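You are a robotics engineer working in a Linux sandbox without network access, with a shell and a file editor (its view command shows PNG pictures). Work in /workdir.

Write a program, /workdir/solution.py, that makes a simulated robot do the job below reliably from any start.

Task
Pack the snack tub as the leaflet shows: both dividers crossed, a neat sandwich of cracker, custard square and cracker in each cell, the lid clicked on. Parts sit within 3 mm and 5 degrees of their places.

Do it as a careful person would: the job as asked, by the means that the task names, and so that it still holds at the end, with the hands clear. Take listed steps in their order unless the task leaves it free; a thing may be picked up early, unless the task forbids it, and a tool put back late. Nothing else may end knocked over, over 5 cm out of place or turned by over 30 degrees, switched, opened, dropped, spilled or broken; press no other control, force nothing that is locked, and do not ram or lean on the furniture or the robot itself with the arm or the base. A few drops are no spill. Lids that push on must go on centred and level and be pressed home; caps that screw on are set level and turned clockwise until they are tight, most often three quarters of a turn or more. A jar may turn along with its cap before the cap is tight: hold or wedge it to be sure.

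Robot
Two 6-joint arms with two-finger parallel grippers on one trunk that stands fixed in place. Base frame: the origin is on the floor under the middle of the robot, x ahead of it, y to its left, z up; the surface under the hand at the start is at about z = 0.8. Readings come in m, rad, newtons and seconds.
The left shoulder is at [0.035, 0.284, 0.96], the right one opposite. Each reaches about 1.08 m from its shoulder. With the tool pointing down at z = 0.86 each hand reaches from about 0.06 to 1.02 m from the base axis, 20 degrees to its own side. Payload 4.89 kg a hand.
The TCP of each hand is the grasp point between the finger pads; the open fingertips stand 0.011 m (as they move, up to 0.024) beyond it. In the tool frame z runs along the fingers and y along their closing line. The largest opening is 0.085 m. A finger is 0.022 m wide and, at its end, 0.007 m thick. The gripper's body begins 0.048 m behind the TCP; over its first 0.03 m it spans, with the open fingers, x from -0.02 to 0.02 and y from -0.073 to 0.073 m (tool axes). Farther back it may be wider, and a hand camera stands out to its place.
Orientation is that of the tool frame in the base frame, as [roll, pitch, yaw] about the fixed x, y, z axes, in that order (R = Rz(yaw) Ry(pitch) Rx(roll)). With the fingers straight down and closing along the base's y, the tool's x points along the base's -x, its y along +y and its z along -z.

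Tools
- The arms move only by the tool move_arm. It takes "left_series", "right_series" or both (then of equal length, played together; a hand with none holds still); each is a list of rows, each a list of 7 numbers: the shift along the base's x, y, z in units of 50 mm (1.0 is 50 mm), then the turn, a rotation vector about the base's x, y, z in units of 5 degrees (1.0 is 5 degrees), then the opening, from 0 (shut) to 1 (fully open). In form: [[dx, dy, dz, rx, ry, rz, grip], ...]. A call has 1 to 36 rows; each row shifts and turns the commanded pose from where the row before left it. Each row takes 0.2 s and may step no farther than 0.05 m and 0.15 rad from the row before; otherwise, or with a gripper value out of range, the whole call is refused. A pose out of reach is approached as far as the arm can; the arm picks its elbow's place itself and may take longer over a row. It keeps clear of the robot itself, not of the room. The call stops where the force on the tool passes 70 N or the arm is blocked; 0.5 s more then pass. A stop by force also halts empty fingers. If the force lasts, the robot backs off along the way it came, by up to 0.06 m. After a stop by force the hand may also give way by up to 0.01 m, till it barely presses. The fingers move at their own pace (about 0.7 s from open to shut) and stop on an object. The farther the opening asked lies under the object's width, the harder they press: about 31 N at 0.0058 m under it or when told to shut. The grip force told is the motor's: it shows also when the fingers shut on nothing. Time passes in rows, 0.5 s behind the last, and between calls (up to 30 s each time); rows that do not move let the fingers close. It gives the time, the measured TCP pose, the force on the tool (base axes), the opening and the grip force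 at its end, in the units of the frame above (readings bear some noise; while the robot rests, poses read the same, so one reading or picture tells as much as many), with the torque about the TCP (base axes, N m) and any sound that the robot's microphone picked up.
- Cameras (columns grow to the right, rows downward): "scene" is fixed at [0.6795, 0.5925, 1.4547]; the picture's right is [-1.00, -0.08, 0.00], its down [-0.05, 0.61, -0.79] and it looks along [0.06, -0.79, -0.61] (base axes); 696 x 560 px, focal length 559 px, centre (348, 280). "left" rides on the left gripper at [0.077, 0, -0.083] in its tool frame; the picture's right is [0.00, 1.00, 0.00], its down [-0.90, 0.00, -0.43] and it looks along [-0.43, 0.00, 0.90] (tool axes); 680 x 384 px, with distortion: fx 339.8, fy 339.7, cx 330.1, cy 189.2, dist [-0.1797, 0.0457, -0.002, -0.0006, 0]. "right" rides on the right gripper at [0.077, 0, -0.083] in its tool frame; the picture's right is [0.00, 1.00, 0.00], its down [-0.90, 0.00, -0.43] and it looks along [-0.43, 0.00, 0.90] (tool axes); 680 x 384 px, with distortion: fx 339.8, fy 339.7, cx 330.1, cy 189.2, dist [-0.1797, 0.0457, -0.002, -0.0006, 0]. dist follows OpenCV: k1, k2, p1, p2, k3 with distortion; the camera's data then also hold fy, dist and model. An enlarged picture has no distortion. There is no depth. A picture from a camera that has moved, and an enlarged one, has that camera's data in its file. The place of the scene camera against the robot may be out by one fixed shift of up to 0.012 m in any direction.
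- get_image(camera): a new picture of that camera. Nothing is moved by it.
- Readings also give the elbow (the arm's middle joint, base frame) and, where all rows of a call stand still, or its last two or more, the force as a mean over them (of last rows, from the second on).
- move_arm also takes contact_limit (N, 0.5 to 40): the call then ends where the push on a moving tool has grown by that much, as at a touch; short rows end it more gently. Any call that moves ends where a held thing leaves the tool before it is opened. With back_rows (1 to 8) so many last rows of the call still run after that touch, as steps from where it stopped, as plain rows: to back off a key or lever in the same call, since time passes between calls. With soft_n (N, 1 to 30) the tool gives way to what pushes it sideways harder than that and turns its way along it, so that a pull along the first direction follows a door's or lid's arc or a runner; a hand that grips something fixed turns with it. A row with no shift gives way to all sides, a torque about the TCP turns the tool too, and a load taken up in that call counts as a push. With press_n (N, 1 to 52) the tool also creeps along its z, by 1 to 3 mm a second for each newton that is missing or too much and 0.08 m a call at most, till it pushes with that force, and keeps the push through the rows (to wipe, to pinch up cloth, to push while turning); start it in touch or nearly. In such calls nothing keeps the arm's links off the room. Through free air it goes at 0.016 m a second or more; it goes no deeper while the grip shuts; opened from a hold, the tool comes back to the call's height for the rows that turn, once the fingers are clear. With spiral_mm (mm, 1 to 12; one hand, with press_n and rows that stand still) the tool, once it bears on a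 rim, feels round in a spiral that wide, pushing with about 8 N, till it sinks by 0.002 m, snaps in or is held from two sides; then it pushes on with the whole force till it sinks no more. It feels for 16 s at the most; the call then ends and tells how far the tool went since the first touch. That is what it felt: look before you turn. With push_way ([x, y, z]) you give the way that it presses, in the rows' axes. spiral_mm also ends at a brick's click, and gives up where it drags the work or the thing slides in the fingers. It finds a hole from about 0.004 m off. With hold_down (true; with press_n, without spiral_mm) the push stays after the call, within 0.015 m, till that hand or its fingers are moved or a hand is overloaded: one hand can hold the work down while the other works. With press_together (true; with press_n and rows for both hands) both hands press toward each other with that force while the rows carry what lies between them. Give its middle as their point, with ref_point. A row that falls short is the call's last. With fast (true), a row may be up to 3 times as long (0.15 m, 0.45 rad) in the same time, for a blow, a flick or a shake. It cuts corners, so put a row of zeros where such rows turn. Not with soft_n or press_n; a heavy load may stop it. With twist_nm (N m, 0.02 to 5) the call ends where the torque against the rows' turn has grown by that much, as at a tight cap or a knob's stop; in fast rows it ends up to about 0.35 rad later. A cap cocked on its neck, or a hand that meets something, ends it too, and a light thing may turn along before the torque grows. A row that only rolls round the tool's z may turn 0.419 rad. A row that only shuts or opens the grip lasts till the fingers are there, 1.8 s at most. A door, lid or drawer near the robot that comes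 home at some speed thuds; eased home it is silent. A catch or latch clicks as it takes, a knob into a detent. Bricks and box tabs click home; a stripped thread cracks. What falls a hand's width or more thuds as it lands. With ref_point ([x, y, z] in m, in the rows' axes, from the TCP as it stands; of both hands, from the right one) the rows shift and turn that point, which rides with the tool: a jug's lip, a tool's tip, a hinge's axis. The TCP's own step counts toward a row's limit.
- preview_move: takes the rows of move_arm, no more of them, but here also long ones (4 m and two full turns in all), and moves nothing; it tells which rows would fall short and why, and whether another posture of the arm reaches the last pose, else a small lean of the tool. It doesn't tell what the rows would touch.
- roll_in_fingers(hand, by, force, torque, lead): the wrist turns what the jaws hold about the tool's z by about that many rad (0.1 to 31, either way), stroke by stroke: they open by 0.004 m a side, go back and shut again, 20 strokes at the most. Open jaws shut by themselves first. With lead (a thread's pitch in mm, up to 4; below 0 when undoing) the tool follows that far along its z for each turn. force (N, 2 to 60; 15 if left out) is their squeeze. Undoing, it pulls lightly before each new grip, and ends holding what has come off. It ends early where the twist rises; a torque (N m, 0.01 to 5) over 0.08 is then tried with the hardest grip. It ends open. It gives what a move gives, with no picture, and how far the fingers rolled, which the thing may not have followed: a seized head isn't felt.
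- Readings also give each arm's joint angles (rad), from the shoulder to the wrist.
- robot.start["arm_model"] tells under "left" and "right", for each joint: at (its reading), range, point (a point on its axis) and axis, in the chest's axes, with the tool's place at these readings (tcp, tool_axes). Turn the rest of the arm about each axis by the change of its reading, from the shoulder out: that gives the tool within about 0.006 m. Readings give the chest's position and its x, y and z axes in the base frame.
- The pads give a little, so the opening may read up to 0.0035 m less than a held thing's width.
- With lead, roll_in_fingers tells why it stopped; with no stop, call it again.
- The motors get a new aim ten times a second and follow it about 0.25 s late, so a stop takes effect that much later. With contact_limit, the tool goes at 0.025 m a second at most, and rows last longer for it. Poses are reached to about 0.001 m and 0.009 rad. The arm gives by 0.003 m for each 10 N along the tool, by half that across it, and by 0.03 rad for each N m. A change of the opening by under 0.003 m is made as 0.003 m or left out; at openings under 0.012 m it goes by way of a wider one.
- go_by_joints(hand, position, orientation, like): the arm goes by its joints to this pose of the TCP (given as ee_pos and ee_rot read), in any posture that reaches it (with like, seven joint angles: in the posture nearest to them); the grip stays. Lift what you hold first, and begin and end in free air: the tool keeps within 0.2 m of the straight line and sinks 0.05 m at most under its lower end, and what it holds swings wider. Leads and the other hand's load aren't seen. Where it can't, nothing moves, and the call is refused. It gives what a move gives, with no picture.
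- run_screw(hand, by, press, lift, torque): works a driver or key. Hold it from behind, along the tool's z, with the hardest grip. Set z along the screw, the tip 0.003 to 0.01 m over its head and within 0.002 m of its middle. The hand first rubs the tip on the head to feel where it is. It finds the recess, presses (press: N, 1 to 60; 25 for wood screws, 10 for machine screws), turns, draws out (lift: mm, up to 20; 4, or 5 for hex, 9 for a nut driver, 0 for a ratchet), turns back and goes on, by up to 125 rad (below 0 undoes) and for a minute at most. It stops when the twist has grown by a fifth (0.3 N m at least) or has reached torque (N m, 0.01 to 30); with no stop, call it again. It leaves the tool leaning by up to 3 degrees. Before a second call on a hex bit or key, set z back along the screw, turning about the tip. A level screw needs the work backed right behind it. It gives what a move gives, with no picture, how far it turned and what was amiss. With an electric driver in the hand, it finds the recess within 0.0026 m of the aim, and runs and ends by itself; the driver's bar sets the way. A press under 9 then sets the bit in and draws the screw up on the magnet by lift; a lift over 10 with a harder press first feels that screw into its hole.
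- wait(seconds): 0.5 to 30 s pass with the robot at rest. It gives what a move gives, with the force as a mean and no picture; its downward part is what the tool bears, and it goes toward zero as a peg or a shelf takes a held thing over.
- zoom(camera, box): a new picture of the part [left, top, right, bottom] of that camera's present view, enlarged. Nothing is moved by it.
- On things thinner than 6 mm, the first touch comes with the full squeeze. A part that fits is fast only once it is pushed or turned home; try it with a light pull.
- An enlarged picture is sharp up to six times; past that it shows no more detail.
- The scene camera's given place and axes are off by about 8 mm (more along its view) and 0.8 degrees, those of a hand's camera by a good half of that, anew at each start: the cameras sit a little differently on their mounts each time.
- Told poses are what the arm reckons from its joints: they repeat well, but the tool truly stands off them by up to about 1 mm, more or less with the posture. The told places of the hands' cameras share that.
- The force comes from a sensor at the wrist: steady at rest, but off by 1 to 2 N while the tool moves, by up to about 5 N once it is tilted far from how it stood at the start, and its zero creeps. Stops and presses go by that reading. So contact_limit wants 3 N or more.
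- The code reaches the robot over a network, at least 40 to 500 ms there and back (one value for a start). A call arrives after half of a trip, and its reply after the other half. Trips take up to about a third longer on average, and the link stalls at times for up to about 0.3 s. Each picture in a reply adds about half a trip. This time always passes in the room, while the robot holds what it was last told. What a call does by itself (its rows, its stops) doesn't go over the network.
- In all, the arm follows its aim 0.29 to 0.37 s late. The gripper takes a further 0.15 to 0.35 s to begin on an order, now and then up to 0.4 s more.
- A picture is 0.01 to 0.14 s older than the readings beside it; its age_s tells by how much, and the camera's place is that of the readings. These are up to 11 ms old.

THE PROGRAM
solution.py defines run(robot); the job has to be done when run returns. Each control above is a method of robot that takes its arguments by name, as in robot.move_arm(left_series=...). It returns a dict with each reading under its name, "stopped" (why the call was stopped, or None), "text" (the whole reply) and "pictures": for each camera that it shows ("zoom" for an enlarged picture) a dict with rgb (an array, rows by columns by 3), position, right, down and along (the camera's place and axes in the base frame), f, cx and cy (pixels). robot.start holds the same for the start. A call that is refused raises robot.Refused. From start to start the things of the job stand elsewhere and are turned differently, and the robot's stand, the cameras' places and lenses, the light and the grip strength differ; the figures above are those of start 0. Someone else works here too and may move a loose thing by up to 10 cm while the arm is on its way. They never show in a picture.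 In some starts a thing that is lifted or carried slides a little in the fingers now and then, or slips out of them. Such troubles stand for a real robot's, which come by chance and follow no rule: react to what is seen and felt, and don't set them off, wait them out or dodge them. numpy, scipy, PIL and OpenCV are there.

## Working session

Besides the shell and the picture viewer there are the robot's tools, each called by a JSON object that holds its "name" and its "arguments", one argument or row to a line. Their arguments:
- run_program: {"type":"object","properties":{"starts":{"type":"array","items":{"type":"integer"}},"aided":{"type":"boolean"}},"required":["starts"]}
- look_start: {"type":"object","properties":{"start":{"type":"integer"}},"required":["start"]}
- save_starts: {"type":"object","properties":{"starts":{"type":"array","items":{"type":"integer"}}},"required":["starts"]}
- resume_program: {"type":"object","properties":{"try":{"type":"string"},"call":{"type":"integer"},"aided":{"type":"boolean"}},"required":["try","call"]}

Start 0 reads:
time_s: 0.0
left_ee_pos: [0.5858, 0.1887, 1.0643]
left_ee_rot: [3.138, 0.002, 3.138]
left_wrist_force: [0.0, 0.0, 0.0]
left_torque: [0.0, 0.0, 0.0]
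left_gripper_width: 0.0853
left_gripper_force: 0.0
left_joint angles: [0.18, 0.175, 0.0, 1.583, 1.758, 1.574, 0.176]
left_elbow: [0.1311, 0.4, 1.379]
right_ee_pos: [0.6069, -0.2705, 1.1346]
right_ee_rot: [-3.14, 0.0, 3.14]
right_wrist_force: [0.0, 0.0, 0.0]
right_torque: [0.0, 0.0, 0.0]
right_gripper_width: 0.0853
right_gripper_force: 0.1
right_joint angles: [0.028, 0.14, 0.0, 1.442, 1.58, 1.571, 0.03]
right_elbow: [0.1189, -0.4111, 1.3809]
chest position: [-0.0001, 0.0001, 0.96]
chest axes: [[1.0, 0.0, 0.0], [0.0, 1.0, 0.0], [0.0, 0.0, 1.0]]
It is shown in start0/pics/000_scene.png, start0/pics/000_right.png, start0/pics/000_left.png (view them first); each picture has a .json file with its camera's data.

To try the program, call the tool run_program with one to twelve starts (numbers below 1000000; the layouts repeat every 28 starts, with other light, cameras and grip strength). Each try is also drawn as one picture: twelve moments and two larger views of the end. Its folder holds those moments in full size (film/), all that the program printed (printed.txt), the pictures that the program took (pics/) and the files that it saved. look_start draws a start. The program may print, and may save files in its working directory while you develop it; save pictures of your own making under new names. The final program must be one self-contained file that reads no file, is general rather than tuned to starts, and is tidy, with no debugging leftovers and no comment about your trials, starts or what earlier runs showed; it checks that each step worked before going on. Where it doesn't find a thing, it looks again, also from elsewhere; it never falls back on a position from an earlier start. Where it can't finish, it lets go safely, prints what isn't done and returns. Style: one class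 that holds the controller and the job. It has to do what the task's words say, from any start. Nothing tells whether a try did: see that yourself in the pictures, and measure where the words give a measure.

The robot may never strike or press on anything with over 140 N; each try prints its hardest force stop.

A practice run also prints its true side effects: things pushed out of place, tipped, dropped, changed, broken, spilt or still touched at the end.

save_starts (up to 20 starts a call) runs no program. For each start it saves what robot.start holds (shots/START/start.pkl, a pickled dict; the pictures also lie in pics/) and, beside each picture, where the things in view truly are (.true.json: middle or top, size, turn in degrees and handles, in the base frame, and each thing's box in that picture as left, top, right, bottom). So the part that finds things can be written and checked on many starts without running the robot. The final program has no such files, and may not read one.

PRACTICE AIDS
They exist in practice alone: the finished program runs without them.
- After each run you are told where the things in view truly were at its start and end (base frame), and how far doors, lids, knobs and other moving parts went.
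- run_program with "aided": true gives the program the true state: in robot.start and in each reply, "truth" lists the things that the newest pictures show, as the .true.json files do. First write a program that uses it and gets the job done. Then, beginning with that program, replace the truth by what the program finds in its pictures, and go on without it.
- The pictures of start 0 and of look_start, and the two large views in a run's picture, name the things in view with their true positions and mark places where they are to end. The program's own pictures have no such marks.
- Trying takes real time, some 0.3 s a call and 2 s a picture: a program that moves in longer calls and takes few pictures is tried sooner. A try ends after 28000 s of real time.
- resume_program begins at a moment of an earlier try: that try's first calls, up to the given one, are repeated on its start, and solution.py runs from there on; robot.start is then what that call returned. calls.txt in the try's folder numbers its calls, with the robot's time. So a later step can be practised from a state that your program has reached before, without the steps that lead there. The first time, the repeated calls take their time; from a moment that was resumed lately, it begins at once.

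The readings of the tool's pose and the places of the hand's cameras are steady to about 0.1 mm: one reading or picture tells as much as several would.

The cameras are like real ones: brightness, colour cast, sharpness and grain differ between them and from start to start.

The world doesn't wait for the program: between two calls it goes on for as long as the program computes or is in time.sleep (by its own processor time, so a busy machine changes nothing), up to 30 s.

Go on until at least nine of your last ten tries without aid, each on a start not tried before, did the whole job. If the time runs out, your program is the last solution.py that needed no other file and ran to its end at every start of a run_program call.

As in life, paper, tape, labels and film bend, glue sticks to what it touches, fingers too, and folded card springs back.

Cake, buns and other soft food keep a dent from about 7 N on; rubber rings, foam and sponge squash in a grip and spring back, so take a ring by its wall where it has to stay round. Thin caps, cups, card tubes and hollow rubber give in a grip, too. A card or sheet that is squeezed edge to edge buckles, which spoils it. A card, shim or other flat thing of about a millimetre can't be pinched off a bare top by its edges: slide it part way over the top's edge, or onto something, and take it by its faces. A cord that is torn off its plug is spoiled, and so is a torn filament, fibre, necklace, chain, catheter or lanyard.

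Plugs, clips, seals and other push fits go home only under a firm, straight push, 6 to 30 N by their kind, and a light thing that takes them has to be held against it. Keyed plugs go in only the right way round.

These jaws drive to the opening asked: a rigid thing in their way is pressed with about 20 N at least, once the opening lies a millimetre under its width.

```bash
cd /workdir; ls -laR . | head -50; cat start0/pics/*.json; nproc; python3 -V; python3 -c "import cv2, scipy, numpy; print(cv2.__version__, scipy.__version__, numpy.__version__)"
```

```text
.:
total 16
drwxr-xr-x  4 agent agent 4096 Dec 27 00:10 .
drwxr-xr-x 22 root  root  4096 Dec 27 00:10 ..
drwxr-xr-x  2 agent agent 4096 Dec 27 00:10 pics
drwxr-xr-x  3 agent agent 4096 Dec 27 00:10 start0

./pics:
total 8
drwxr-xr-x 2 agent agent 4096 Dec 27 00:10 .
drwxr-xr-x 4 agent agent 4096 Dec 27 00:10 ..

./start0:
total 12
drwxr-xr-x 3 agent agent 4096 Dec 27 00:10 .
drwxr-xr-x 4 agent agent 4096 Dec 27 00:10 ..
drwxr-xr-x 2 agent agent 4096 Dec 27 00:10 pics

./start0/pics:
total 1272
drwxr-xr-x 2 agent agent   4096 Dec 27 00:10 .
drwxr-xr-x 3 agent agent   4096 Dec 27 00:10 ..
-rw-r--r-- 1 agent agent    273 Jan  1  1970 000_left.json
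-rw-r--r-- 1 agent agent 319440 Jan  1  1970 000_left.png
-rw-r--r-- 1 agent agent    275 Jan  1  1970 000_right.json
-rw-r--r-- 1 agent agent 349970 Jan  1  1970 000_right.png
-rw-r--r-- 1 agent agent    197 Jan  1  1970 000_scene.json
-rw-r--r-- 1 agent agent 607718 Jan  1  1970 000_scene.png
{"position": [0.5088, 0.1885, 1.1478], "right": [0.0038, 1.0, 0.0041], "down": [0.9021, -0.0052, 0.4316], "along": [0.4316, 0.002, -0.9021], "f": 339.8, "cx": 330.1, "cy": 189.2, "fy": 339.7, "dist": [-0.1797, 0.0457, -0.002, -0.0006, 0], "model": "radial", "age_s": 0.045}{"position": [0.531, -0.2701, 1.2172], "right": [0.0014, 1.0, 0.0002], "down": [0.9031, -0.0014, 0.4293], "along": [0.4293, -0.0004, -0.9031], "f": 339.8, "cx": 330.1, "cy": 189.2, "fy": 339.7, "dist": [-0.1797, 0.0457, -0.002, -0.0006, 0], "model": "radial", "age_s": 0.025}{"position": [0.6795, 0.5925, 1.4547], "right": [-0.9969, -0.079, 0.0], "down": [-0.0484, 0.6106, -0.7905], "along": [0.0625, -0.788, -0.6125], "f": 559.0, "cx": 348.0, "cy": 280.0, "age_s": 0.017}2
Python 3.13.15
4.12.0 1.16.1 2.3.5
```

View /workdir/start0/pics/000_scene.png

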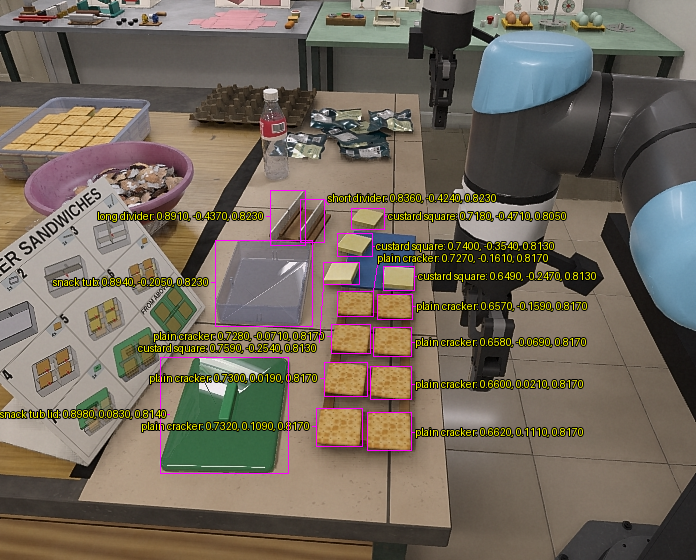

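View /workdir/start0/pics/000_left.png

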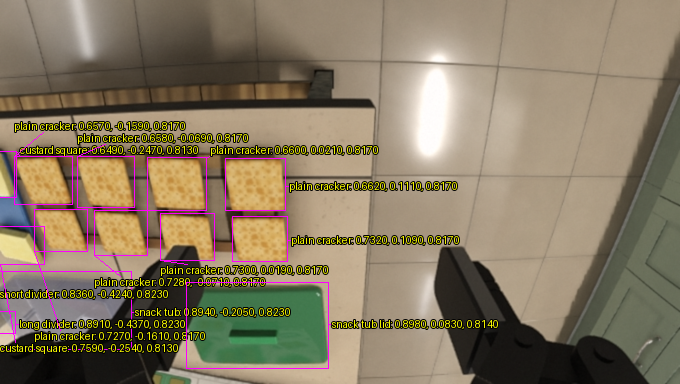

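View /workdir/start0/pics/000_right.png

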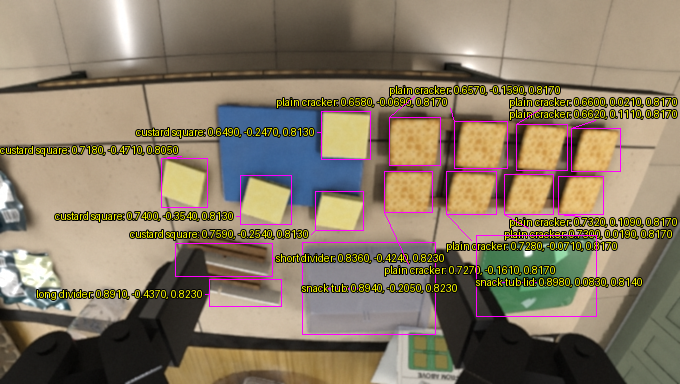

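{"name": "save_starts", "arguments": {
  "starts": [0,1,2,3,4,5,6,7,8,9,10,11,12,13]
}}

```text
shots/0: start.pkl, pics/000_scene.true.json, pics/000_right.true.json, pics/000_left.true.json
shots/1: start.pkl, pics/000_scene.true.json, pics/000_right.true.json, pics/000_left.true.json
shots/2: start.pkl, pics/000_scene.true.json, pics/000_right.true.json, pics/000_left.true.json
shots/3: start.pkl, pics/000_scene.true.json, pics/000_right.true.json, pics/000_left.true.json
shots/4: start.pkl, pics/000_scene.true.json, pics/000_right.true.json, pics/000_left.true.json
shots/5: start.pkl, pics/000_scene.true.json, pics/000_right.true.json, pics/000_left.true.json
shots/6: start.pkl, pics/000_scene.true.json, pics/000_right.true.json, pics/000_left.true.json
shots/7: start.pkl, pics/000_scene.true.json, pics/000_right.true.json, pics/000_left.true.json
shots/8: start.pkl, pics/000_scene.true.json, pics/000_right.true.json, pics/000_left.true.json
shots/9: start.pkl, pics/000_scene.true.json, pics/000_right.true.json, pics/000_left.true.json
shots/10: start.pkl, pics/000_scene.true.json, pics/000_right.true.json, pics/000_left.true.json
shots/11: start.pkl, pics/000_scene.true.json, pics/000_right.true.json, pics/000_left.true.json
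shots/12: start.pkl, pics/000_scene.true.json, pics/000_right.true.json, pics/000_left.true.json
shots/13: start.pkl, pics/000_scene.true.json, pics/000_right.true.json, pics/000_left.true.json
```

{"name": "look_start", "arguments": {
  "start": 1
}}

```text
time_s: 0.0
left_ee_pos: [0.4775, 0.3684, 1.1279]
left_ee_rot: [-3.142, 0.0, -3.141]
left_wrist_force: [0.0, 0.0, 0.0]
left_torque: [0.0, 0.0, 0.0]
left_gripper_width: 0.0853
left_gripper_force: 0.0
left_joint angles: [-0.201, -0.222, 0.0, 1.805, 1.583, 1.571, -0.201]
left_elbow: [-0.03, 0.395, 1.375]
right_ee_pos: [0.5932, -0.1125, 1.0727]
right_ee_rot: [-3.14, -0.002, -3.141]
right_wrist_force: [0.0, 0.0, 0.0]
right_torque: [0.0, 0.0, 0.0]
right_gripper_width: 0.0853
right_gripper_force: 0.0
right_joint angles: [0.304, 0.269, 0.0, 1.442, 1.709, 1.573, 0.304]
right_elbow: [0.1659, -0.3789, 1.37]
chest position: [-0.0001, 0.0, 0.9599]
chest axes: [[1.0, 0.0, 0.0], [0.0, 1.0, 0.0], [0.0, 0.0, 1.0]]
pictures: runs/002_start1/pics/000_scene.png, runs/002_start1/pics/000_right.png, runs/002_start1/pics/000_left.png
```

{"name": "save_starts", "arguments": {
  "starts": [14,15,16,17,18,19,20,21,22,23,24,25,26,27]
}}

```text
shots/14: start.pkl, pics/000_scene.true.json, pics/000_right.true.json, pics/000_left.true.json
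shots/15: start.pkl, pics/000_scene.true.json, pics/000_right.true.json, pics/000_left.true.json
shots/16: start.pkl, pics/000_scene.true.json, pics/000_right.true.json, pics/000_left.true.json
shots/17: start.pkl, pics/000_scene.true.json, pics/000_right.true.json, pics/000_left.true.json
shots/18: start.pkl, pics/000_scene.true.json, pics/000_right.true.json, pics/000_left.true.json
shots/19: start.pkl, pics/000_scene.true.json, pics/000_right.true.json, pics/000_left.true.json
shots/20: start.pkl, pics/000_scene.true.json, pics/000_right.true.json, pics/000_left.true.json
shots/21: start.pkl, pics/000_scene.true.json, pics/000_right.true.json, pics/000_left.true.json
shots/22: start.pkl, pics/000_scene.true.json, pics/000_right.true.json, pics/000_left.true.json
shots/23: start.pkl, pics/000_scene.true.json, pics/000_right.true.json, pics/000_left.true.json
shots/24: start.pkl, pics/000_scene.true.json, pics/000_right.true.json, pics/000_left.true.json
shots/25: start.pkl, pics/000_scene.true.json, pics/000_right.true.json, pics/000_left.true.json
shots/26: start.pkl, pics/000_scene.true.json, pics/000_right.true.json, pics/000_left.true.json
shots/27: start.pkl, pics/000_scene.true.json, pics/000_right.true.json, pics/000_left.true.json
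```

```bash
cd /workdir; ls -R shots/0 runs; cat shots/0/pics/000_scene.true.json; python3 -c "
import pickle
s=pickle.load(open('shots/0/start.pkl','rb'))
for k,v in s.items():
    if k=='pictures':
        for c,p in v.items(): print(c,{a:(b.shape if a=='rgb' else b) for a,b in p.items()})
    else: print(k,':',v)
"
```

```text
runs:
002_start1

runs/002_start1:
pics

runs/002_start1/pics:
000_left.json
000_left.png
000_right.json
000_right.png
000_scene.json
000_scene.png

shots/0:
pics
start.pkl

shots/0/pics:
000_left.json
000_left.png
000_left.true.json
000_right.json
000_right.png
000_right.true.json
000_scene.json
000_scene.png
000_scene.true.json
{"time_s": 0.0, "things": [{"name": "snack tub", "centre": [0.894, -0.205, 0.823], "size": [0.197, 0.147, 0.046], "yaw": 91.0, "tilt": 0, "foot_top_z": [0.8, 0.846], "box": [215, 240, 312, 326]}, {"name": "long divider", "centre": [0.891, -0.437, 0.823], "size": [0.19, 0.003, 0.03], "yaw": -104.0, "tilt": 0, "foot_top_z": [0.808, 0.838], "box": [270, 190, 305, 245]}, {"name": "short divider", "centre": [0.836, -0.424, 0.823], "size": [0.139, 0.003, 0.03], "yaw": -104.0, "tilt": 0, "foot_top_z": [0.808, 0.838], "box": [300, 199, 324, 242]}, {"name": "plain cracker", "centre": [0.662, 0.111, 0.817], "size": [0.061, 0.061, 0.006], "yaw": -90.0, "tilt": 0, "foot_top_z": [0.814, 0.819], "box": [367, 412, 411, 450]}, {"name": "plain cracker", "centre": [0.732, 0.109, 0.817], "size": [0.061, 0.061, 0.006], "yaw": -90.0, "tilt": 0, "foot_top_z": [0.814, 0.819], "box": [316, 408, 362, 446]}, {"name": "custard square", "centre": [0.649, -0.247, 0.813], "size": [0.057, 0.057, 0.011], "yaw": -93.0, "tilt": 0, "foot_top_z": [0.808, 0.819], "box": [383, 266, 414, 290]}, {"name": "plain cracker", "centre": [0.66, 0.021, 0.817], "size":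 [0.061, 0.061, 0.006], "yaw": -92.0, "tilt": 0, "foot_top_z": [0.814, 0.819], "box": [370, 366, 411, 399]}, {"name": "plain cracker", "centre": [0.73, 0.019, 0.817], "size": [0.061, 0.061, 0.006], "yaw": -93.0, "tilt": 0, "foot_top_z": [0.814, 0.819], "box": [324, 362, 367, 396]}, {"name": "custard square", "centre": [0.74, -0.354, 0.813], "size": [0.057, 0.057, 0.011], "yaw": -19.0, "tilt": 0, "foot_top_z": [0.808, 0.819], "box": [337, 233, 372, 256]}, {"name": "plain cracker", "centre": [0.658, -0.069, 0.817], "size": [0.061, 0.061, 0.006], "yaw": -92.0, "tilt": 0, "foot_top_z": [0.814, 0.819], "box": [373, 327, 411, 356]}, {"name": "plain cracker", "centre": [0.728, -0.071, 0.817], "size": [0.061, 0.061, 0.006], "yaw": -93.0, "tilt": 0, "foot_top_z": [0.814, 0.819], "box": [331, 324, 370, 353]}, {"name": "custard square", "centre": [0.718, -0.471, 0.805], "size": [0.057, 0.057, 0.011], "yaw": 70.0, "tilt": 0, "foot_top_z": [0.8, 0.811], "box": [351, 208, 384, 229]}, {"name": "plain cracker", "centre": [0.657, -0.159, 0.817], "size": [0.061, 0.061, 0.006], "yaw": -89.0, "tilt": 0, "foot_top_z": [0.814, 0.819], "box": [377, 294, 412, 319]}, {"name": "plain cracker", "centre": [0.727, -0.161, 0.817], "size": [0.061, 0.061, 0.006], "yaw": -90.0, "tilt": 0, "foot_top_z": [0.814, 0.819], "box": [337, 291, 373, 316]}, {"name": "custard square", "centre": [0.759, -0.254, 0.813], "size": [0.057, 0.057, 0.011], "yaw": 168.0, "tilt": 14, "foot_top_z": [0.8, 0.826], "box": [323, 262, 359, 284]}, {"name": "snack tub lid", "centre": [0.898, 0.083, 0.814], "size": [0.205, 0.155, 0.028], "yaw": -87.0, "tilt": 0, "foot_top_z": [0.8, 0.828], "box": [160, 357, 288, 473]}]}stopped : None
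text : time_s: 0.0
left_ee_pos: [0.5858, 0.1887, 1.0643]
left_ee_rot: [3.138, 0.002, 3.138]
left_wrist_force: [0.0, 0.0, 0.0]
left_torque: [0.0, 0.0, 0.0]
left_gripper_width: 0.0853
left_gripper_force: 0.0
left_joint angles: [0.18, 0.175, 0.0, 1.583, 1.758, 1.574, 0.176]
left_elbow: [0.1311, 0.4, 1.379]
right_ee_pos: [0.6069, -0.2705, 1.1346]
right_ee_rot: [-3.14, 0.0, 3.14]
right_wrist_force: [0.0, 0.0, 0.0]
right_torque: [0.0, 0.0, 0.0]
right_gripper_width: 0.0853
right_gripper_force: 0.1
right_joint angles: [0.028, 0.14, 0.0, 1.442, 1.58, 1.571, 0.03]
right_elbow: [0.1189, -0.4111, 1.3809]
chest position: [-0.0001, 0.0001, 0.96]
chest axes: [[1.0, 0.0, 0.0], [0.0, 1.0, 0.0], [0.0, 0.0, 1.0]]
time_s : 0.0
left_ee_pos : [0.5858, 0.1887, 1.0643]
left_ee_rot : [3.138, 0.002, 3.138]
left_wrist_force : [0.0, 0.0, 0.0]
left_torque : [0.0, 0.0, 0.0]
left_gripper_width : 0.0853
left_gripper_force : 0.0
left_joint angles : [0.18, 0.175, 0.0, 1.583, 1.758, 1.574, 0.176]
left_elbow : [0.1311, 0.4, 1.379]
right_ee_pos : [0.6069, -0.2705, 1.1346]
right_ee_rot : [-3.14, 0.0, 3.14]
right_wrist_force : [0.0, 0.0, 0.0]
right_torque : [0.0, 0.0, 0.0]
right_gripper_width : 0.0853
right_gripper_force : 0.1
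right_joint angles : [0.028, 0.14, 0.0, 1.442, 1.58, 1.571, 0.03]
right_elbow : [0.1189, -0.4111, 1.3809]
chest position : [-0.0001, 0.0001, 0.96]
chest axes : [[1.0, 0.0, 0.0], [0.0, 1.0, 0.0], [0.0, 0.0, 1.0]]
scene {'position': array([0.6795, 0.5925, 1.4547]), 'right': array([-0.9969, -0.079 ,  0.    ]), 'down': array([-0.0484,  0.6106, -0.7905]), 'along': array([ 0.0625, -0.788 , -0.6125]), 'f': 559.0, 'cx': 348.0, 'cy': 280.0, 'age_s': 0.017, 'rgb': (560, 696, 3)}
right {'position': array([ 0.531 , -0.2701,  1.2172]), 'right': array([1.4e-03, 1.0e+00, 2.0e-04]), 'down': array([ 0.9031, -0.0014,  0.4293]), 'along': array([ 4.293e-01, -4.000e-04, -9.031e-01]), 'f': 339.8, 'cx': 330.1, 'cy': 189.2, 'fy': 339.7, 'dist': array([-0.1797,  0.0457, -0.002 , -0.0006,  0.    ]), 'model': 'radial', 'age_s': 0.025, 'rgb': (384, 680, 3)}
left {'position': array([0.5088, 0.1885, 1.1478]), 'right': array([0.0038, 1.    , 0.0041]), 'down': array([ 0.9021, -0.0052,  0.4316]), 'along': array([ 0.4316,  0.002 , -0.9021]), 'f': 339.8, 'cx': 330.1, 'cy': 189.2, 'fy': 339.7, 'dist': array([-0.1797,  0.0457, -0.002 , -0.0006,  0.    ]), 'model': 'radial', 'age_s': 0.045, 'rgb': (384, 680, 3)}
arm_model : {'left': {'at': [0.18012, 0.17366, 0.0, 1.58266, 1.75737, 1.57394, 0.1768], 'range': [[-2.96706, 2.96706], [-1.65806, 1.95477], [0.0, 0.0], [0.03491, 2.86234], [-1.15192, 4.76475], [-2.96706, 2.96706], [-3.05433, 3.05433]], 'point': [[0.06, 0.42, 0.0], [0.0353, 0.2842, 0.0], [0.0353, 0.2842, 0.0], [0.131, 0.3999, 0.4186], [0.51, 0.3309, 0.3463], [0.4873, 0.206, 0.3463], [0.5858, 0.1883, 0.2464]], 'axis': [[0.0, 0.0, -1.0], [0.1792, 0.9838, 0.0], [0.0, 0.0, 0.0], [0.1792, 0.9838, 0.0], [-0.1792, -0.9838, 0.0], [0.9838, -0.1792, 0.001], [-0.0015, -0.003, 1.0]], 'slides': [False, False, False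, False, False, False, False], 'tcp': [0.586, 0.1888, 0.1043], 'tool_axes': [[-1.0, 0.0034, -0.0015], [0.0034, 1.0, 0.003], [0.0015, 0.003, -1.0]]}, 'right': {'at': [0.02845, 0.14032, 0.0, 1.44077, 1.5804, 1.57167, 0.0295], 'range': [[-2.96706, 2.96706], [-1.65806, 1.95477], [0.0, 0.0], [0.03491, 2.86234], [-1.15192, 4.76475], [-2.96706, 2.96706], [-3.05433, 3.05433]], 'point': [[0.06, -0.42, 0.0], [0.0561, -0.2821, 0.0], [0.0561, -0.2821, 0.0], [0.1192, -0.4113, 0.4208], [0.511, -0.4002, 0.4168], [0.5074, -0.2732, 0.4168], [0.6073, -0.2705, 0.3167]], 'axis': [[0.0, 0.0, 1.0], [-0.0284, 0.9996, 0.0], [0.0, 0.0, 0.0], [-0.0284, 0.9996, 0.0], [0.0284, -0.9996, 0.0], [-0.9996, -0.0284, 0.0008], [-0.0008, -0.0009, -1.0]], 'slides': [False, False, False, False, False, False, False], 'tcp': [0.6072, -0.2706, 0.1746], 'tool_axes': [[-1.0, 0.0011, 0.0008], [0.0011, 1.0, -0.0009], [-0.0008, -0.0009, -1.0]]}}
```

View /workdir/runs/002_start1/pics/000_scene.png

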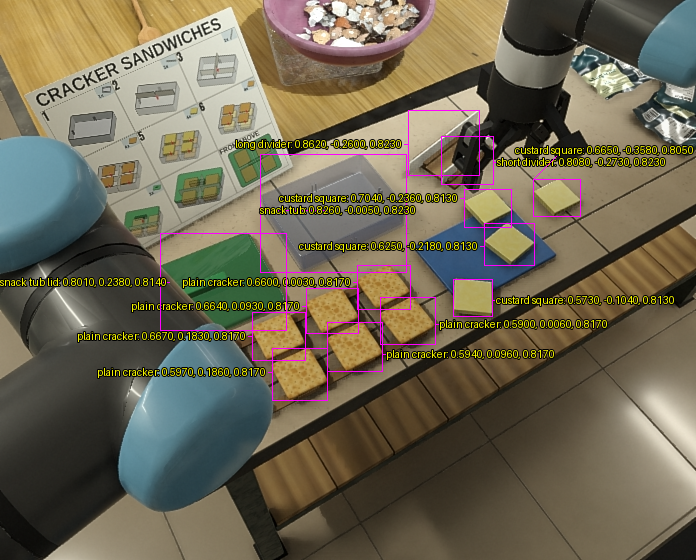

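```bash
cd /workdir; mkdir -p tools view; cat > tools/truth.py <<'E'
import json,pickle,numpy as np
def things(s):
    out={}
    for c in ['scene','left','right']:
        try: t=json.load(open(f'/workdir/shots/{s}/pics/000_{c}.true.json'))['things']
        except Exception as e: continue
        for x in t: out[(x['name'],tuple(x['centre']))]=x
    return sorted(out.values(),key=lambda x:(x['name'],x['centre'][1]))
if __name__=='__main__':
  for s in range(28):
    st=pickle.load(open(f'/workdir/shots/{s}/start.pkl','rb'))
    T=things(s)
    print('==',s,'L',st['left_ee_pos'],'R',st['right_ee_pos'],'cam',st['pictures']['scene']['position'],st['pictures']['scene']['rgb'].shape,st['pictures']['left']['rgb'].shape, st['pictures']['left']['f'])
    cr=[x for x in T if 'cracker' in x['name']]
    print('   crackers',len(cr),cr[0]['size'],cr[0]['foot_top_z'],'x',min(x['centre'][0] for x in cr),max(x['centre'][0] for x in cr),'y',min(x['centre'][1] for x in cr),max(x['centre'][1] for x in cr), set(x['name'] for x in cr), max(x['tilt'] for x in cr))
    print('   custard',[(x['centre'],x['yaw'],x['tilt']) for x in T if 'custard' in x['name']],[x['size'] for x in T if 'custard' in x['name']][0])
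    print('   ',[(x['name'][-9:],x['centre'],x['size'],x['yaw']) for x in T if 'custard' not in x['name'] and 'cracker' not in x['name']])
E
python3 tools/truth.py
python3 - <<'E'
from PIL import Image
import pickle
for k in range(2):
    W=Image.new('RGB',(4*480,4*386))
    for i in range(14):
        s=k*14+i
        st=pickle.load(open(f'/workdir/shots/{s}/start.pkl','rb'))
        W.paste(Image.fromarray(st['pictures']['scene']['rgb']).resize((480,386)),((i%4)*480,(i//4)*386))
    W.save(f'/workdir/view/scenes{k}.png')
E
```

```text
== 0 L [0.5858, 0.1887, 1.0643] R [0.6069, -0.2705, 1.1346] cam [0.6795 0.5925 1.4547] (560, 696, 3) (384, 680, 3) 339.8
   crackers 8 [0.061, 0.061, 0.006] [0.814, 0.819] x 0.657 0.732 y -0.161 0.111 {'plain cracker'} 0
   custard [([0.718, -0.471, 0.805], 70.0, 0), ([0.74, -0.354, 0.813], -19.0, 0), ([0.759, -0.254, 0.813], 168.0, 14), ([0.649, -0.247, 0.813], -93.0, 0)] [0.057, 0.057, 0.011]
    [('g divider', [0.891, -0.437, 0.823], [0.19, 0.003, 0.03], -104.0), ('t divider', [0.836, -0.424, 0.823], [0.139, 0.003, 0.03], -104.0), ('snack tub', [0.894, -0.205, 0.823], [0.197, 0.147, 0.046], 91.0), ('k tub lid', [0.898, 0.083, 0.814], [0.205, 0.155, 0.028], -87.0)]
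== 1 L [0.4775, 0.3684, 1.1279] R [0.5932, -0.1125, 1.0727] cam [0.2173 0.3425 1.6664] (560, 696, 3) (384, 680, 3) 339.8
   crackers 8 [0.061, 0.061, 0.006] [0.814, 0.819] x 0.59 0.671 y 0.003 0.276 {'plain cracker'} 0
   custard [([0.665, -0.358, 0.805], -91.0, 0), ([0.704, -0.236, 0.813], -90.0, 0), ([0.625, -0.218, 0.813], -79.0, 0), ([0.573, -0.104, 0.813], -38.0, 0)] [0.057, 0.057, 0.011]
    [('g divider', [0.862, -0.26, 0.823], [0.19, 0.003, 0.03], -76.0), ('t divider', [0.808, -0.273, 0.823], [0.139, 0.003, 0.03], -76.0), ('snack tub', [0.826, -0.005, 0.823], [0.197, 0.147, 0.046], -91.0), ('k tub lid', [0.801, 0.238, 0.814], [0.205, 0.155, 0.028], -94.0)]
== 2 L [0.6204, 0.3361, 1.0775] R [0.5677, -0.2404, 1.0705] cam [ 0.1638 -1.3181  1.8789] (560, 696, 3) (384, 680, 3) 339.8
   crackers 8 [0.061, 0.061, 0.006] [0.814, 0.819] x 0.678 0.749 y -0.02 0.25 {'plain cracker'} 0
   custard [([0.749, -0.412, 0.805], -86.0, 0), ([0.797, -0.31, 0.812], 83.0, 13), ([0.725, -0.246, 0.813], 85.0, 0), ([0.679, -0.148, 0.813], -129.0, 0)] [0.057, 0.057, 0.011]
    [('g divider', [0.955, -0.303, 0.823], [0.19, 0.003, 0.03], -105.0), ('t divider', [0.901, -0.288, 0.823], [0.139, 0.003, 0.03], -105.0), ('snack tub', [0.941, -0.07, 0.823], [0.197, 0.147, 0.046], -92.0), ('k tub lid', [0.931, 0.184, 0.814], [0.205, 0.155, 0.028], -63.0)]
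== 3 L [0.6029, 0.3391, 1.0495] R [0.6044, -0.1983, 1.0566] cam [ 0.5006 -0.8417  1.4188] (560, 696, 3) (384, 680, 3) 339.8
   crackers 8 [0.061, 0.061, 0.006] [0.814, 0.819] x 0.685 0.773 y -0.069 0.205 {'plain cracker'} 0
   custard [([0.812, -0.494, 0.805], -142.0, 0), ([0.689, -0.338, 0.813], 27.0, 0), ([0.778, -0.199, 0.813], 149.0, 0), ([0.674, -0.194, 0.813], -176.0, 0)] [0.057, 0.057, 0.011]
    [('g divider', [0.953, -0.359, 0.823], [0.19, 0.003, 0.03], -99.0), ('t divider', [0.898, -0.35, 0.823], [0.139, 0.003, 0.03], -99.0), ('snack tub', [0.935, -0.117, 0.823], [0.197, 0.147, 0.046], -87.0), ('k tub lid', [0.919, 0.136, 0.814], [0.205, 0.155, 0.028], -84.0)]
== 4 L [0.5943, 0.1966, 1.1372] R [0.6481, -0.2623, 1.1006] cam [0.7365 0.5361 1.6247] (560, 696, 3) (384, 680, 3) 339.8
   crackers 8 [0.061, 0.061, 0.006] [0.814, 0.819] x 0.638 0.716 y -0.096 0.176 {'plain cracker'} 0
   custard [([0.631, -0.382, 0.812], -180.0, 12), ([0.741, -0.344, 0.813], -138.0, 0), ([0.728, -0.242, 0.813], -96.0, 0), ([0.656, -0.173, 0.811], 179.0, 11)] [0.057, 0.057, 0.011]
    [('g divider', [0.896, -0.407, 0.823], [0.19, 0.003, 0.03], -75.0), ('t divider', [0.842, -0.421, 0.823], [0.139, 0.003, 0.03], -75.0), ('snack tub', [0.898, -0.11, 0.823], [0.197, 0.147, 0.046], -90.0), ('k tub lid', [0.901, 0.151, 0.814], [0.205, 0.155, 0.028], -99.0)]
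== 5 L [0.5441, 0.1346, 1.0856] R [0.6386, -0.4187, 1.0758] cam [0.6851 0.3784 1.6857] (560, 696, 3) (384, 680, 3) 339.8
   crackers 8 [0.061, 0.061, 0.006] [0.814, 0.819] x 0.683 0.772 y -0.153 0.121 {'plain cracker'} 0
   custard [([0.792, -0.551, 0.805], 136.0, 0), ([0.694, -0.434, 0.813], 137.0, 0), ([0.778, -0.43, 0.813], -84.0, 0), ([0.786, -0.354, 0.813], 7.0, 0)] [0.057, 0.057, 0.011]
    [('g divider', [0.958, -0.507, 0.823], [0.19, 0.003, 0.03], -124.0), ('t divider', [0.911, -0.475, 0.823], [0.139, 0.003, 0.03], -124.0), ('snack tub', [0.935, -0.221, 0.823], [0.197, 0.147, 0.046], -101.0), ('k tub lid', [0.933, 0.034, 0.814], [0.205, 0.155, 0.028], -105.0)]
== 6 L [0.5045, 0.244, 1.1089] R [0.5236, -0.1991, 1.0855] cam [0.565  0.6938 1.4878] (560, 696, 3) (384, 680, 3) 339.8
   crackers 8 [0.061, 0.061, 0.006] [0.814, 0.819] x 0.632 0.719 y -0.001 0.273 {'plain cracker'} 0
   custard [([0.739, -0.329, 0.813], 28.0, 11), ([0.654, -0.276, 0.813], -92.0, 0), ([0.615, -0.196, 0.812], -174.0, 13), ([0.73, -0.154, 0.813], -33.0, 0)] [0.057, 0.057, 0.011]
    [('g divider', [0.923, -0.32, 0.823], [0.19, 0.003, 0.03], -63.0), ('t divider', [0.873, -0.345, 0.823], [0.139, 0.003, 0.03], -63.0), ('snack tub', [0.864, -0.09, 0.823], [0.197, 0.147, 0.046], -90.0), ('k tub lid', [0.866, 0.201, 0.814], [0.205, 0.155, 0.028], -93.0)]
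== 7 L [0.5126, 0.2265, 1.0591] R [0.5717, -0.2998, 1.1055] cam [0.9013 0.5732 1.5992] (560, 696, 3) (384, 680, 3) 339.8
   crackers 8 [0.061, 0.061, 0.006] [0.814, 0.819] x 0.702 0.778 y -0.124 0.147 {'plain cracker'} 0
   custard [([0.747, -0.466, 0.805], 150.0, 0), ([0.758, -0.358, 0.813], -94.0, 0), ([0.69, -0.355, 0.813], -94.0, 0), ([0.703, -0.233, 0.813], -16.0, 0)] [0.057, 0.057, 0.011]
    [('g divider', [0.922, -0.411, 0.823], [0.19, 0.003, 0.03], -53.0), ('t divider', [0.878, -0.444, 0.823], [0.139, 0.003, 0.03], -53.0), ('snack tub', [0.929, -0.167, 0.823], [0.197, 0.147, 0.046], -88.0), ('k tub lid', [0.947, 0.087, 0.814], [0.205, 0.155, 0.028], -100.0)]
== 8 L [0.5392, 0.3374, 1.0597] R [0.5499, -0.1082, 1.1327] cam [0.5464 0.4883 1.6604] (560, 696, 3) (384, 680, 3) 339.8
   crackers 8 [0.061, 0.061, 0.006] [0.814, 0.819] x 0.644 0.72 y -0.005 0.267 {'plain cracker'} 0
   custard [([0.732, -0.446, 0.805], 51.0, 0), ([0.69, -0.283, 0.813], 7.0, 0), ([0.714, -0.188, 0.813], -93.0, 0), ([0.646, -0.184, 0.813], -96.0, 0)] [0.057, 0.057, 0.011]
    [('g divider', [0.893, -0.33, 0.823], [0.19, 0.003, 0.03], -80.0), ('t divider', [0.837, -0.339, 0.823], [0.139, 0.003, 0.03], -80.0), ('snack tub', [0.875, -0.057, 0.823], [0.197, 0.147, 0.046], -81.0), ('k tub lid', [0.855, 0.203, 0.814], [0.205, 0.155, 0.028], -93.0)]
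== 9 L [0.6316, 0.2543, 1.0677] R [0.5841, -0.2687, 1.0927] cam [ 0.4398 -0.8563  1.4982] (560, 696, 3) (384, 680, 3) 339.8
   crackers 8 [0.061, 0.061, 0.006] [0.814, 0.819] x 0.6 0.672 y -0.136 0.134 {'plain cracker'} 0
   custard [([0.625, -0.559, 0.805], 95.0, 0), ([0.672, -0.426, 0.813], -91.0, 0), ([0.584, -0.412, 0.813], 167.0, 0), ([0.688, -0.293, 0.813], -81.0, 0)] [0.057, 0.057, 0.011]
    [('g divider', [0.854, -0.445, 0.823], [0.19, 0.003, 0.03], -91.0), ('t divider', [0.798, -0.445, 0.823], [0.139, 0.003, 0.03], -91.0), ('snack tub', [0.833, -0.232, 0.823], [0.197, 0.147, 0.046], -87.0), ('k tub lid', [0.861, 0.028, 0.814], [0.205, 0.155, 0.028], -75.0)]
== 10 L [0.6449, 0.2146, 1.0778] R [0.6241, -0.2481, 1.0827] cam [ 0.4353 -0.8185  1.5343] (560, 696, 3) (384, 680, 3) 339.8
   crackers 8 [0.061, 0.061, 0.006] [0.814, 0.819] x 0.653 0.723 y -0.095 0.175 {'plain cracker'} 0
   custard [([0.623, -0.412, 0.81], -48.0, 6), ([0.734, -0.285, 0.813], -31.0, 0), ([0.615, -0.241, 0.813], -104.0, 12), ([0.728, -0.18, 0.813], 123.0, 11)] [0.057, 0.057, 0.011]
    [('g divider', [0.9, -0.416, 0.823], [0.19, 0.003, 0.03], -70.0), ('t divider', [0.848, -0.435, 0.823], [0.139, 0.003, 0.03], -70.0), ('snack tub', [0.892, -0.162, 0.823], [0.197, 0.147, 0.046], -99.0), ('k tub lid', [0.921, 0.133, 0.814], [0.205, 0.155, 0.028], -62.0)]
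== 11 L [0.6109, 0.1264, 1.0884] R [0.5032, -0.247, 1.1117] cam [ 0.6311 -0.9281  1.559 ] (560, 696, 3) (384, 680, 3) 339.8
   crackers 8 [0.061, 0.061, 0.006] [0.814, 0.819] x 0.588 0.666 y -0.191 0.081 {'plain cracker'} 0
   custard [([0.7, -0.59, 0.805], 47.0, 0), ([0.679, -0.399, 0.813], -91.0, 0), ([0.594, -0.33, 0.813], -124.0, 0), ([0.679, -0.307, 0.813], -90.0, 0)] [0.057, 0.057, 0.011]
    [('g divider', [0.862, -0.495, 0.823], [0.19, 0.003, 0.03], -64.0), ('t divider', [0.811, -0.519, 0.823], [0.139, 0.003, 0.03], -64.0), ('snack tub', [0.848, -0.248, 0.823], [0.197, 0.147, 0.046], -82.0), ('k tub lid', [0.819, 0.006, 0.814], [0.205, 0.155, 0.028], -107.0)]
== 12 L [0.5461, 0.125, 1.1209] R [0.5196, -0.2107, 1.1339] cam [ 0.9687 -0.801   1.5977] (560, 696, 3) (384, 680, 3) 339.8
   crackers 8 [0.061, 0.061, 0.006] [0.814, 0.819] x 0.681 0.752 y -0.168 0.103 {'plain cracker'} 0
   custard [([0.771, -0.526, 0.805], -173.0, 0), ([0.676, -0.516, 0.805], -22.0, 0), ([0.679, -0.35, 0.813], 144.0, 0), ([0.74, -0.257, 0.813], 98.0, 0)] [0.057, 0.057, 0.011]
    [('g divider', [0.906, -0.4, 0.823], [0.19, 0.003, 0.03], -85.0), ('t divider', [0.85, -0.404, 0.823], [0.139, 0.003, 0.03], -85.0), ('snack tub', [0.924, -0.18, 0.823], [0.197, 0.147, 0.046], 97.0), ('k tub lid', [0.936, 0.074, 0.814], [0.205, 0.155, 0.028], -95.0)]
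== 13 L [0.5319, 0.1765, 1.1376] R [0.6732, -0.3322, 1.0547] cam [ 0.4119 -1.1561  1.7282] (560, 696, 3) (384, 680, 3) 339.8
   crackers 8 [0.061, 0.061, 0.006] [0.814, 0.819] x 0.7 0.782 y -0.208 0.065 {'plain cracker'} 0
   custard [([0.671, -0.496, 0.813], -45.0, 10), ([0.79, -0.458, 0.813], -39.0, 0), ([0.775, -0.352, 0.813], -92.0, 0), ([0.678, -0.313, 0.813], -66.0, 0)] [0.057, 0.057, 0.011]
    [('g divider', [0.942, -0.503, 0.823], [0.19, 0.003, 0.03], -107.0), ('t divider', [0.888, -0.487, 0.823], [0.139, 0.003, 0.03], -107.0), ('snack tub', [0.936, -0.233, 0.823], [0.197, 0.147, 0.046], -109.0), ('k tub lid', [0.938, 0.025, 0.814], [0.205, 0.155, 0.028], -100.0)]
== 14 L [0.5273, 0.1901, 1.145] R [0.6082, -0.3246, 1.0852] cam [0.572  0.4456 1.6219] (560, 696, 3) (384, 680, 3) 339.8
   crackers 8 [0.061, 0.061, 0.006] [0.814, 0.819] x 0.606 0.682 y -0.136 0.136 {'plain cracker'} 0
   custard [([0.676, -0.512, 0.805], -45.0, 0), ([0.574, -0.464, 0.805], -117.0, 0), ([0.671, -0.351, 0.813], -89.0, 0), ([0.637, -0.231, 0.813], -19.0, 0)] [0.057, 0.057, 0.011]
    [('g divider', [0.868, -0.435, 0.823], [0.19, 0.003, 0.03], -72.0), ('t divider', [0.815, -0.453, 0.823], [0.139, 0.003, 0.03], -72.0), ('snack tub', [0.861, -0.228, 0.823], [0.197, 0.147, 0.046], 166.0), ('k tub lid', [0.825, 0.081, 0.814], [0.205, 0.155, 0.028], 94.0)]
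== 15 L [0.6043, 0.2952, 1.1254] R [0.5159, -0.221, 1.1172] cam [ 0.8826 -1.1078  1.6998] (560, 696, 3) (384, 680, 3) 339.8
   crackers 8 [0.061, 0.061, 0.006] [0.814, 0.819] x 0.692 0.766 y -0.107 0.164 {'plain cracker'} 0
   custard [([0.869, -0.47, 0.805], 80.0, 0), ([0.697, -0.424, 0.805], -117.0, 0), ([0.779, -0.305, 0.813], 177.0, 0), ([0.731, -0.211, 0.813], -94.0, 0)] [0.057, 0.057, 0.011]
    [('g divider', [0.953, -0.34, 0.823], [0.19, 0.003, 0.03], -128.0), ('t divider', [0.908, -0.306, 0.823], [0.139, 0.003, 0.03], -128.0), ('snack tub', [0.907, -0.128, 0.823], [0.197, 0.147, 0.046], -91.0), ('k tub lid', [0.896, 0.108, 0.814], [0.205, 0.155, 0.028], -90.0)]
== 16 L [0.6364, 0.2783, 1.1183] R [0.4745, -0.2989, 1.1378] cam [ 0.6931 -0.908   1.5371] (560, 696, 3) (384, 680, 3) 339.8
   crackers 8 [0.061, 0.061, 0.006] [0.814, 0.819] x 0.649 0.722 y -0.144 0.127 {'plain cracker'} 0
   custard [([0.69, -0.596, 0.805], 171.0, 0), ([0.735, -0.487, 0.812], 74.0, 10), ([0.686, -0.367, 0.813], 149.0, 0), ([0.621, -0.275, 0.812], -86.0, 12)] [0.057, 0.057, 0.011]
    [('g divider', [0.89, -0.461, 0.823], [0.19, 0.003, 0.03], -80.0), ('t divider', [0.835, -0.471, 0.823], [0.139, 0.003, 0.03], -80.0), ('snack tub', [0.862, -0.205, 0.823], [0.197, 0.147, 0.046], -91.0), ('k tub lid', [0.871, 0.036, 0.814], [0.205, 0.155, 0.028], -93.0)]
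== 17 L [0.5237, 0.1995, 1.076] R [0.6092, -0.1998, 1.0838] cam [0.5789 0.6154 1.3939] (560, 696, 3) (384, 680, 3) 339.8
   crackers 8 [0.061, 0.061, 0.006] [0.814, 0.819] x 0.716 0.788 y -0.046 0.225 {'plain cracker'} 0
   custard [([0.805, -0.453, 0.805], 91.0, 0), ([0.776, -0.364, 0.813], 168.0, 13), ([0.662, -0.327, 0.813], -80.0, 14), ([0.722, -0.203, 0.813], 153.0, 0)] [0.057, 0.057, 0.011]
    [('g divider', [0.961, -0.394, 0.823], [0.19, 0.003, 0.03], -63.0), ('t divider', [0.911, -0.419, 0.823], [0.139, 0.003, 0.03], -63.0), ('snack tub', [0.923, -0.156, 0.823], [0.197, 0.147, 0.046], -97.0), ('k tub lid', [0.915, 0.103, 0.814], [0.205, 0.155, 0.028], -90.0)]
== 18 L [0.5401, 0.1512, 1.0926] R [0.6, -0.4406, 1.118] cam [0.6947 0.8329 1.6743] (560, 696, 3) (384, 680, 3) 339.8
   crackers 8 [0.061, 0.061, 0.006] [0.814, 0.819] x 0.63 0.708 y -0.205 0.067 {'plain cracker'} 0
   custard [([0.758, -0.589, 0.805], -85.0, 0), ([0.707, -0.43, 0.813], -95.0, 0), ([0.639, -0.425, 0.813], -96.0, 0), ([0.677, -0.353, 0.813], -12.0, 0)] [0.057, 0.057, 0.011]
    [('g divider', [0.923, -0.438, 0.823], [0.19, 0.003, 0.03], -73.0), ('t divider', [0.869, -0.455, 0.823], [0.139, 0.003, 0.03], -73.0), ('snack tub', [0.882, -0.229, 0.823], [0.197, 0.147, 0.046], -87.0), ('k tub lid', [0.873, 0.036, 0.814], [0.205, 0.155, 0.028], -85.0)]
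== 19 L [0.5106, 0.2311, 1.0487] R [0.518, -0.2133, 1.0766] cam [ 0.6389 -0.7052  1.6723] (560, 696, 3) (384, 680, 3) 339.8
   crackers 8 [0.061, 0.061, 0.006] [0.814, 0.819] x 0.665 0.737 y -0.121 0.15 {'plain cracker'} 0
   custard [([0.739, -0.485, 0.81], -99.0, 8), ([0.614, -0.447, 0.813], 80.0, 0), ([0.692, -0.401, 0.813], -82.0, 0), ([0.667, -0.269, 0.813], 134.0, 11)] [0.057, 0.057, 0.011]
    [('g divider', [0.889, -0.448, 0.823], [0.19, 0.003, 0.03], -79.0), ('t divider', [0.834, -0.459, 0.823], [0.139, 0.003, 0.03], -79.0), ('snack tub', [0.91, -0.147, 0.823], [0.197, 0.147, 0.046], -180.0), ('k tub lid', [0.904, 0.084, 0.814], [0.205, 0.155, 0.028], -98.0)]
== 20 L [0.6113, 0.274, 1.0626] R [0.5425, -0.1442, 1.1299] cam [ 0.4645 -0.7153  1.5377] (560, 696, 3) (384, 680, 3) 339.8
   crackers 8 [0.061, 0.061, 0.006] [0.814, 0.819] x 0.696 0.773 y -0.038 0.234 {'plain cracker'} 0
   custard [([0.773, -0.389, 0.81], 24.0, 7), ([0.704, -0.306, 0.813], -92.0, 0), ([0.69, -0.221, 0.813], 116.0, 0), ([0.772, -0.215, 0.813], -90.0, 0)] [0.057, 0.057, 0.011]
    [('g divider', [0.948, -0.361, 0.823], [0.19, 0.003, 0.03], -77.0), ('t divider', [0.894, -0.374, 0.823], [0.139, 0.003, 0.03], -77.0), ('snack tub', [0.916, -0.12, 0.823], [0.197, 0.147, 0.046], 84.0), ('k tub lid', [0.909, 0.121, 0.814], [0.205, 0.155, 0.028], -86.0)]
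== 21 L [0.6325, 0.3295, 1.1416] R [0.5193, -0.2123, 1.0633] cam [0.4497 0.0547 1.8339] (560, 696, 3) (384, 680, 3) 339.8
   crackers 8 [0.061, 0.061, 0.006] [0.814, 0.819] x 0.596 0.68 y -0.066 0.207 {'plain cracker'} 0
   custard [([0.668, -0.445, 0.805], -75.0, 0), ([0.675, -0.319, 0.813], 140.0, 0), ([0.582, -0.309, 0.813], 179.0, 0), ([0.614, -0.226, 0.813], 162.0, 0)] [0.057, 0.057, 0.011]
    [('g divider', [0.825, -0.401, 0.823], [0.19, 0.003, 0.03], -101.0), ('t divider', [0.77, -0.391, 0.823], [0.139, 0.003, 0.03], -101.0), ('snack tub', [0.847, -0.159, 0.823], [0.197, 0.147, 0.046], -92.0), ('k tub lid', [0.842, 0.143, 0.814], [0.205, 0.155, 0.028], -78.0)]
== 22 L [0.5957, 0.2613, 1.0631] R [0.6715, -0.3635, 1.0831] cam [0.75   0.5002 1.585 ] (560, 696, 3) (384, 680, 3) 339.8
   crackers 8 [0.061, 0.061, 0.006] [0.814, 0.819] x 0.683 0.761 y -0.167 0.105 {'plain cracker'} 0
   custard [([0.794, -0.542, 0.805], -162.0, 0), ([0.71, -0.383, 0.813], -89.0, 0), ([0.678, -0.3, 0.813], 29.0, 0), ([0.773, -0.288, 0.813], -87.0, 0)] [0.057, 0.057, 0.011]
    [('g divider', [0.959, -0.46, 0.823], [0.19, 0.003, 0.03], -60.0), ('t divider', [0.91, -0.488, 0.823], [0.139, 0.003, 0.03], -60.0), ('snack tub', [0.947, -0.182, 0.823], [0.197, 0.147, 0.046], -124.0), ('k tub lid', [0.916, 0.08, 0.814], [0.205, 0.155, 0.028], -109.0)]
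== 23 L [0.6308, 0.1786, 1.0601] R [0.5461, -0.3318, 1.0436] cam [ 0.494  -0.0504  1.8353] (560, 696, 3) (384, 680, 3) 339.8
   crackers 8 [0.061, 0.061, 0.006] [0.814, 0.819] x 0.583 0.672 y -0.166 0.108 {'plain cracker'} 0
   custard [([0.696, -0.485, 0.812], 47.0, 9), ([0.569, -0.435, 0.813], 72.0, 13), ([0.701, -0.371, 0.813], -89.0, 0), ([0.604, -0.334, 0.813], -93.0, 0)] [0.057, 0.057, 0.011]
    [('g divider', [0.854, -0.464, 0.823], [0.19, 0.003, 0.03], -113.0), ('t divider', [0.803, -0.442, 0.823], [0.139, 0.003, 0.03], -113.0), ('snack tub', [0.812, -0.229, 0.823], [0.197, 0.147, 0.046], -90.0), ('k tub lid', [0.812, 0.02, 0.814], [0.205, 0.155, 0.028], -90.0)]
== 24 L [0.5073, 0.2379, 1.1358] R [0.5459, -0.1254, 1.1303] cam [0.7304 0.7964 1.4437] (560, 696, 3) (384, 680, 3) 339.8
   crackers 8 [0.061, 0.061, 0.006] [0.814, 0.819] x 0.586 0.668 y -0.032 0.241 {'plain cracker'} 0
   custard [([0.563, -0.285, 0.811], 180.0, 12), ([0.697, -0.256, 0.813], 59.0, 0), ([0.672, -0.134, 0.813], -90.0, 0), ([0.604, -0.134, 0.813], -93.0, 0)] [0.057, 0.057, 0.011]
    [('g divider', [0.844, -0.277, 0.823], [0.19, 0.003, 0.03], -102.0), ('t divider', [0.79, -0.266, 0.823], [0.139, 0.003, 0.03], -102.0), ('snack tub', [0.84, -0.073, 0.823], [0.197, 0.147, 0.046], 7.0), ('k tub lid', [0.833, 0.219, 0.814], [0.205, 0.155, 0.028], -83.0)]
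== 25 L [0.6213, 0.3118, 1.074] R [0.5413, -0.1453, 1.0942] cam [0.6774 0.5261 1.6632] (560, 696, 3) (384, 680, 3) 339.8
   crackers 8 [0.061, 0.061, 0.006] [0.814, 0.819] x 0.684 0.781 y -0.066 0.21 {'plain cracker'} 0
   custard [([0.706, -0.375, 0.813], -104.0, 0), ([0.807, -0.351, 0.813], 93.0, 0), ([0.776, -0.282, 0.813], -4.0, 0), ([0.683, -0.236, 0.813], 127.0, 0)] [0.057, 0.057, 0.011]
    [('g divider', [0.978, -0.33, 0.823], [0.19, 0.003, 0.03], -58.0), ('t divider', [0.93, -0.359, 0.823], [0.139, 0.003, 0.03], -58.0), ('snack tub', [0.967, -0.089, 0.823], [0.197, 0.147, 0.046], 25.0), ('k tub lid', [0.922, 0.208, 0.814], [0.205, 0.155, 0.028], -93.0)]
== 26 L [0.5048, 0.2434, 1.1401] R [0.5998, -0.1544, 1.1017] cam [ 0.7117 -0.6615  1.623 ] (560, 696, 3) (384, 680, 3) 339.8
   crackers 8 [0.061, 0.061, 0.006] [0.814, 0.819] x 0.64 0.718 y -0.072 0.2 {'plain cracker'} 0
   custard [([0.75, -0.39, 0.805], 179.0, 0), ([0.642, -0.282, 0.813], -76.0, 0), ([0.747, -0.279, 0.813], -12.0, 0), ([0.679, -0.176, 0.813], -70.0, 0)] [0.057, 0.057, 0.011]
    [('g divider', [0.908, -0.334, 0.823], [0.19, 0.003, 0.03], -64.0), ('t divider', [0.857, -0.359, 0.823], [0.139, 0.003, 0.03], -64.0), ('snack tub', [0.852, -0.089, 0.823], [0.197, 0.147, 0.046], -86.0), ('k tub lid', [0.866, 0.2, 0.814], [0.205, 0.155, 0.028], -77.0)]
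== 27 L [0.5219, 0.2058, 1.1328] R [0.488, -0.2754, 1.117] cam [ 0.3703 -0.7903  1.5632] (560, 696, 3) (384, 680, 3) 339.8
   crackers 8 [0.061, 0.061, 0.006] [0.814, 0.819] x 0.584 0.684 y -0.103 0.173 {'plain cracker'} 0
   custard [([0.592, -0.498, 0.805], 7.0, 0), ([0.679, -0.49, 0.805], 140.0, 0), ([0.593, -0.287, 0.813], 104.0, 0), ([0.679, -0.273, 0.813], 94.0, 0)] [0.057, 0.057, 0.011]
    [('g divider', [0.853, -0.394, 0.823], [0.19, 0.003, 0.03], -54.0), ('t divider', [0.808, -0.427, 0.823], [0.139, 0.003, 0.03], -54.0), ('snack tub', [0.855, -0.182, 0.823], [0.197, 0.147, 0.046], -88.0), ('k tub lid', [0.83, 0.114, 0.814], [0.205, 0.155, 0.028], -86.0)]
```

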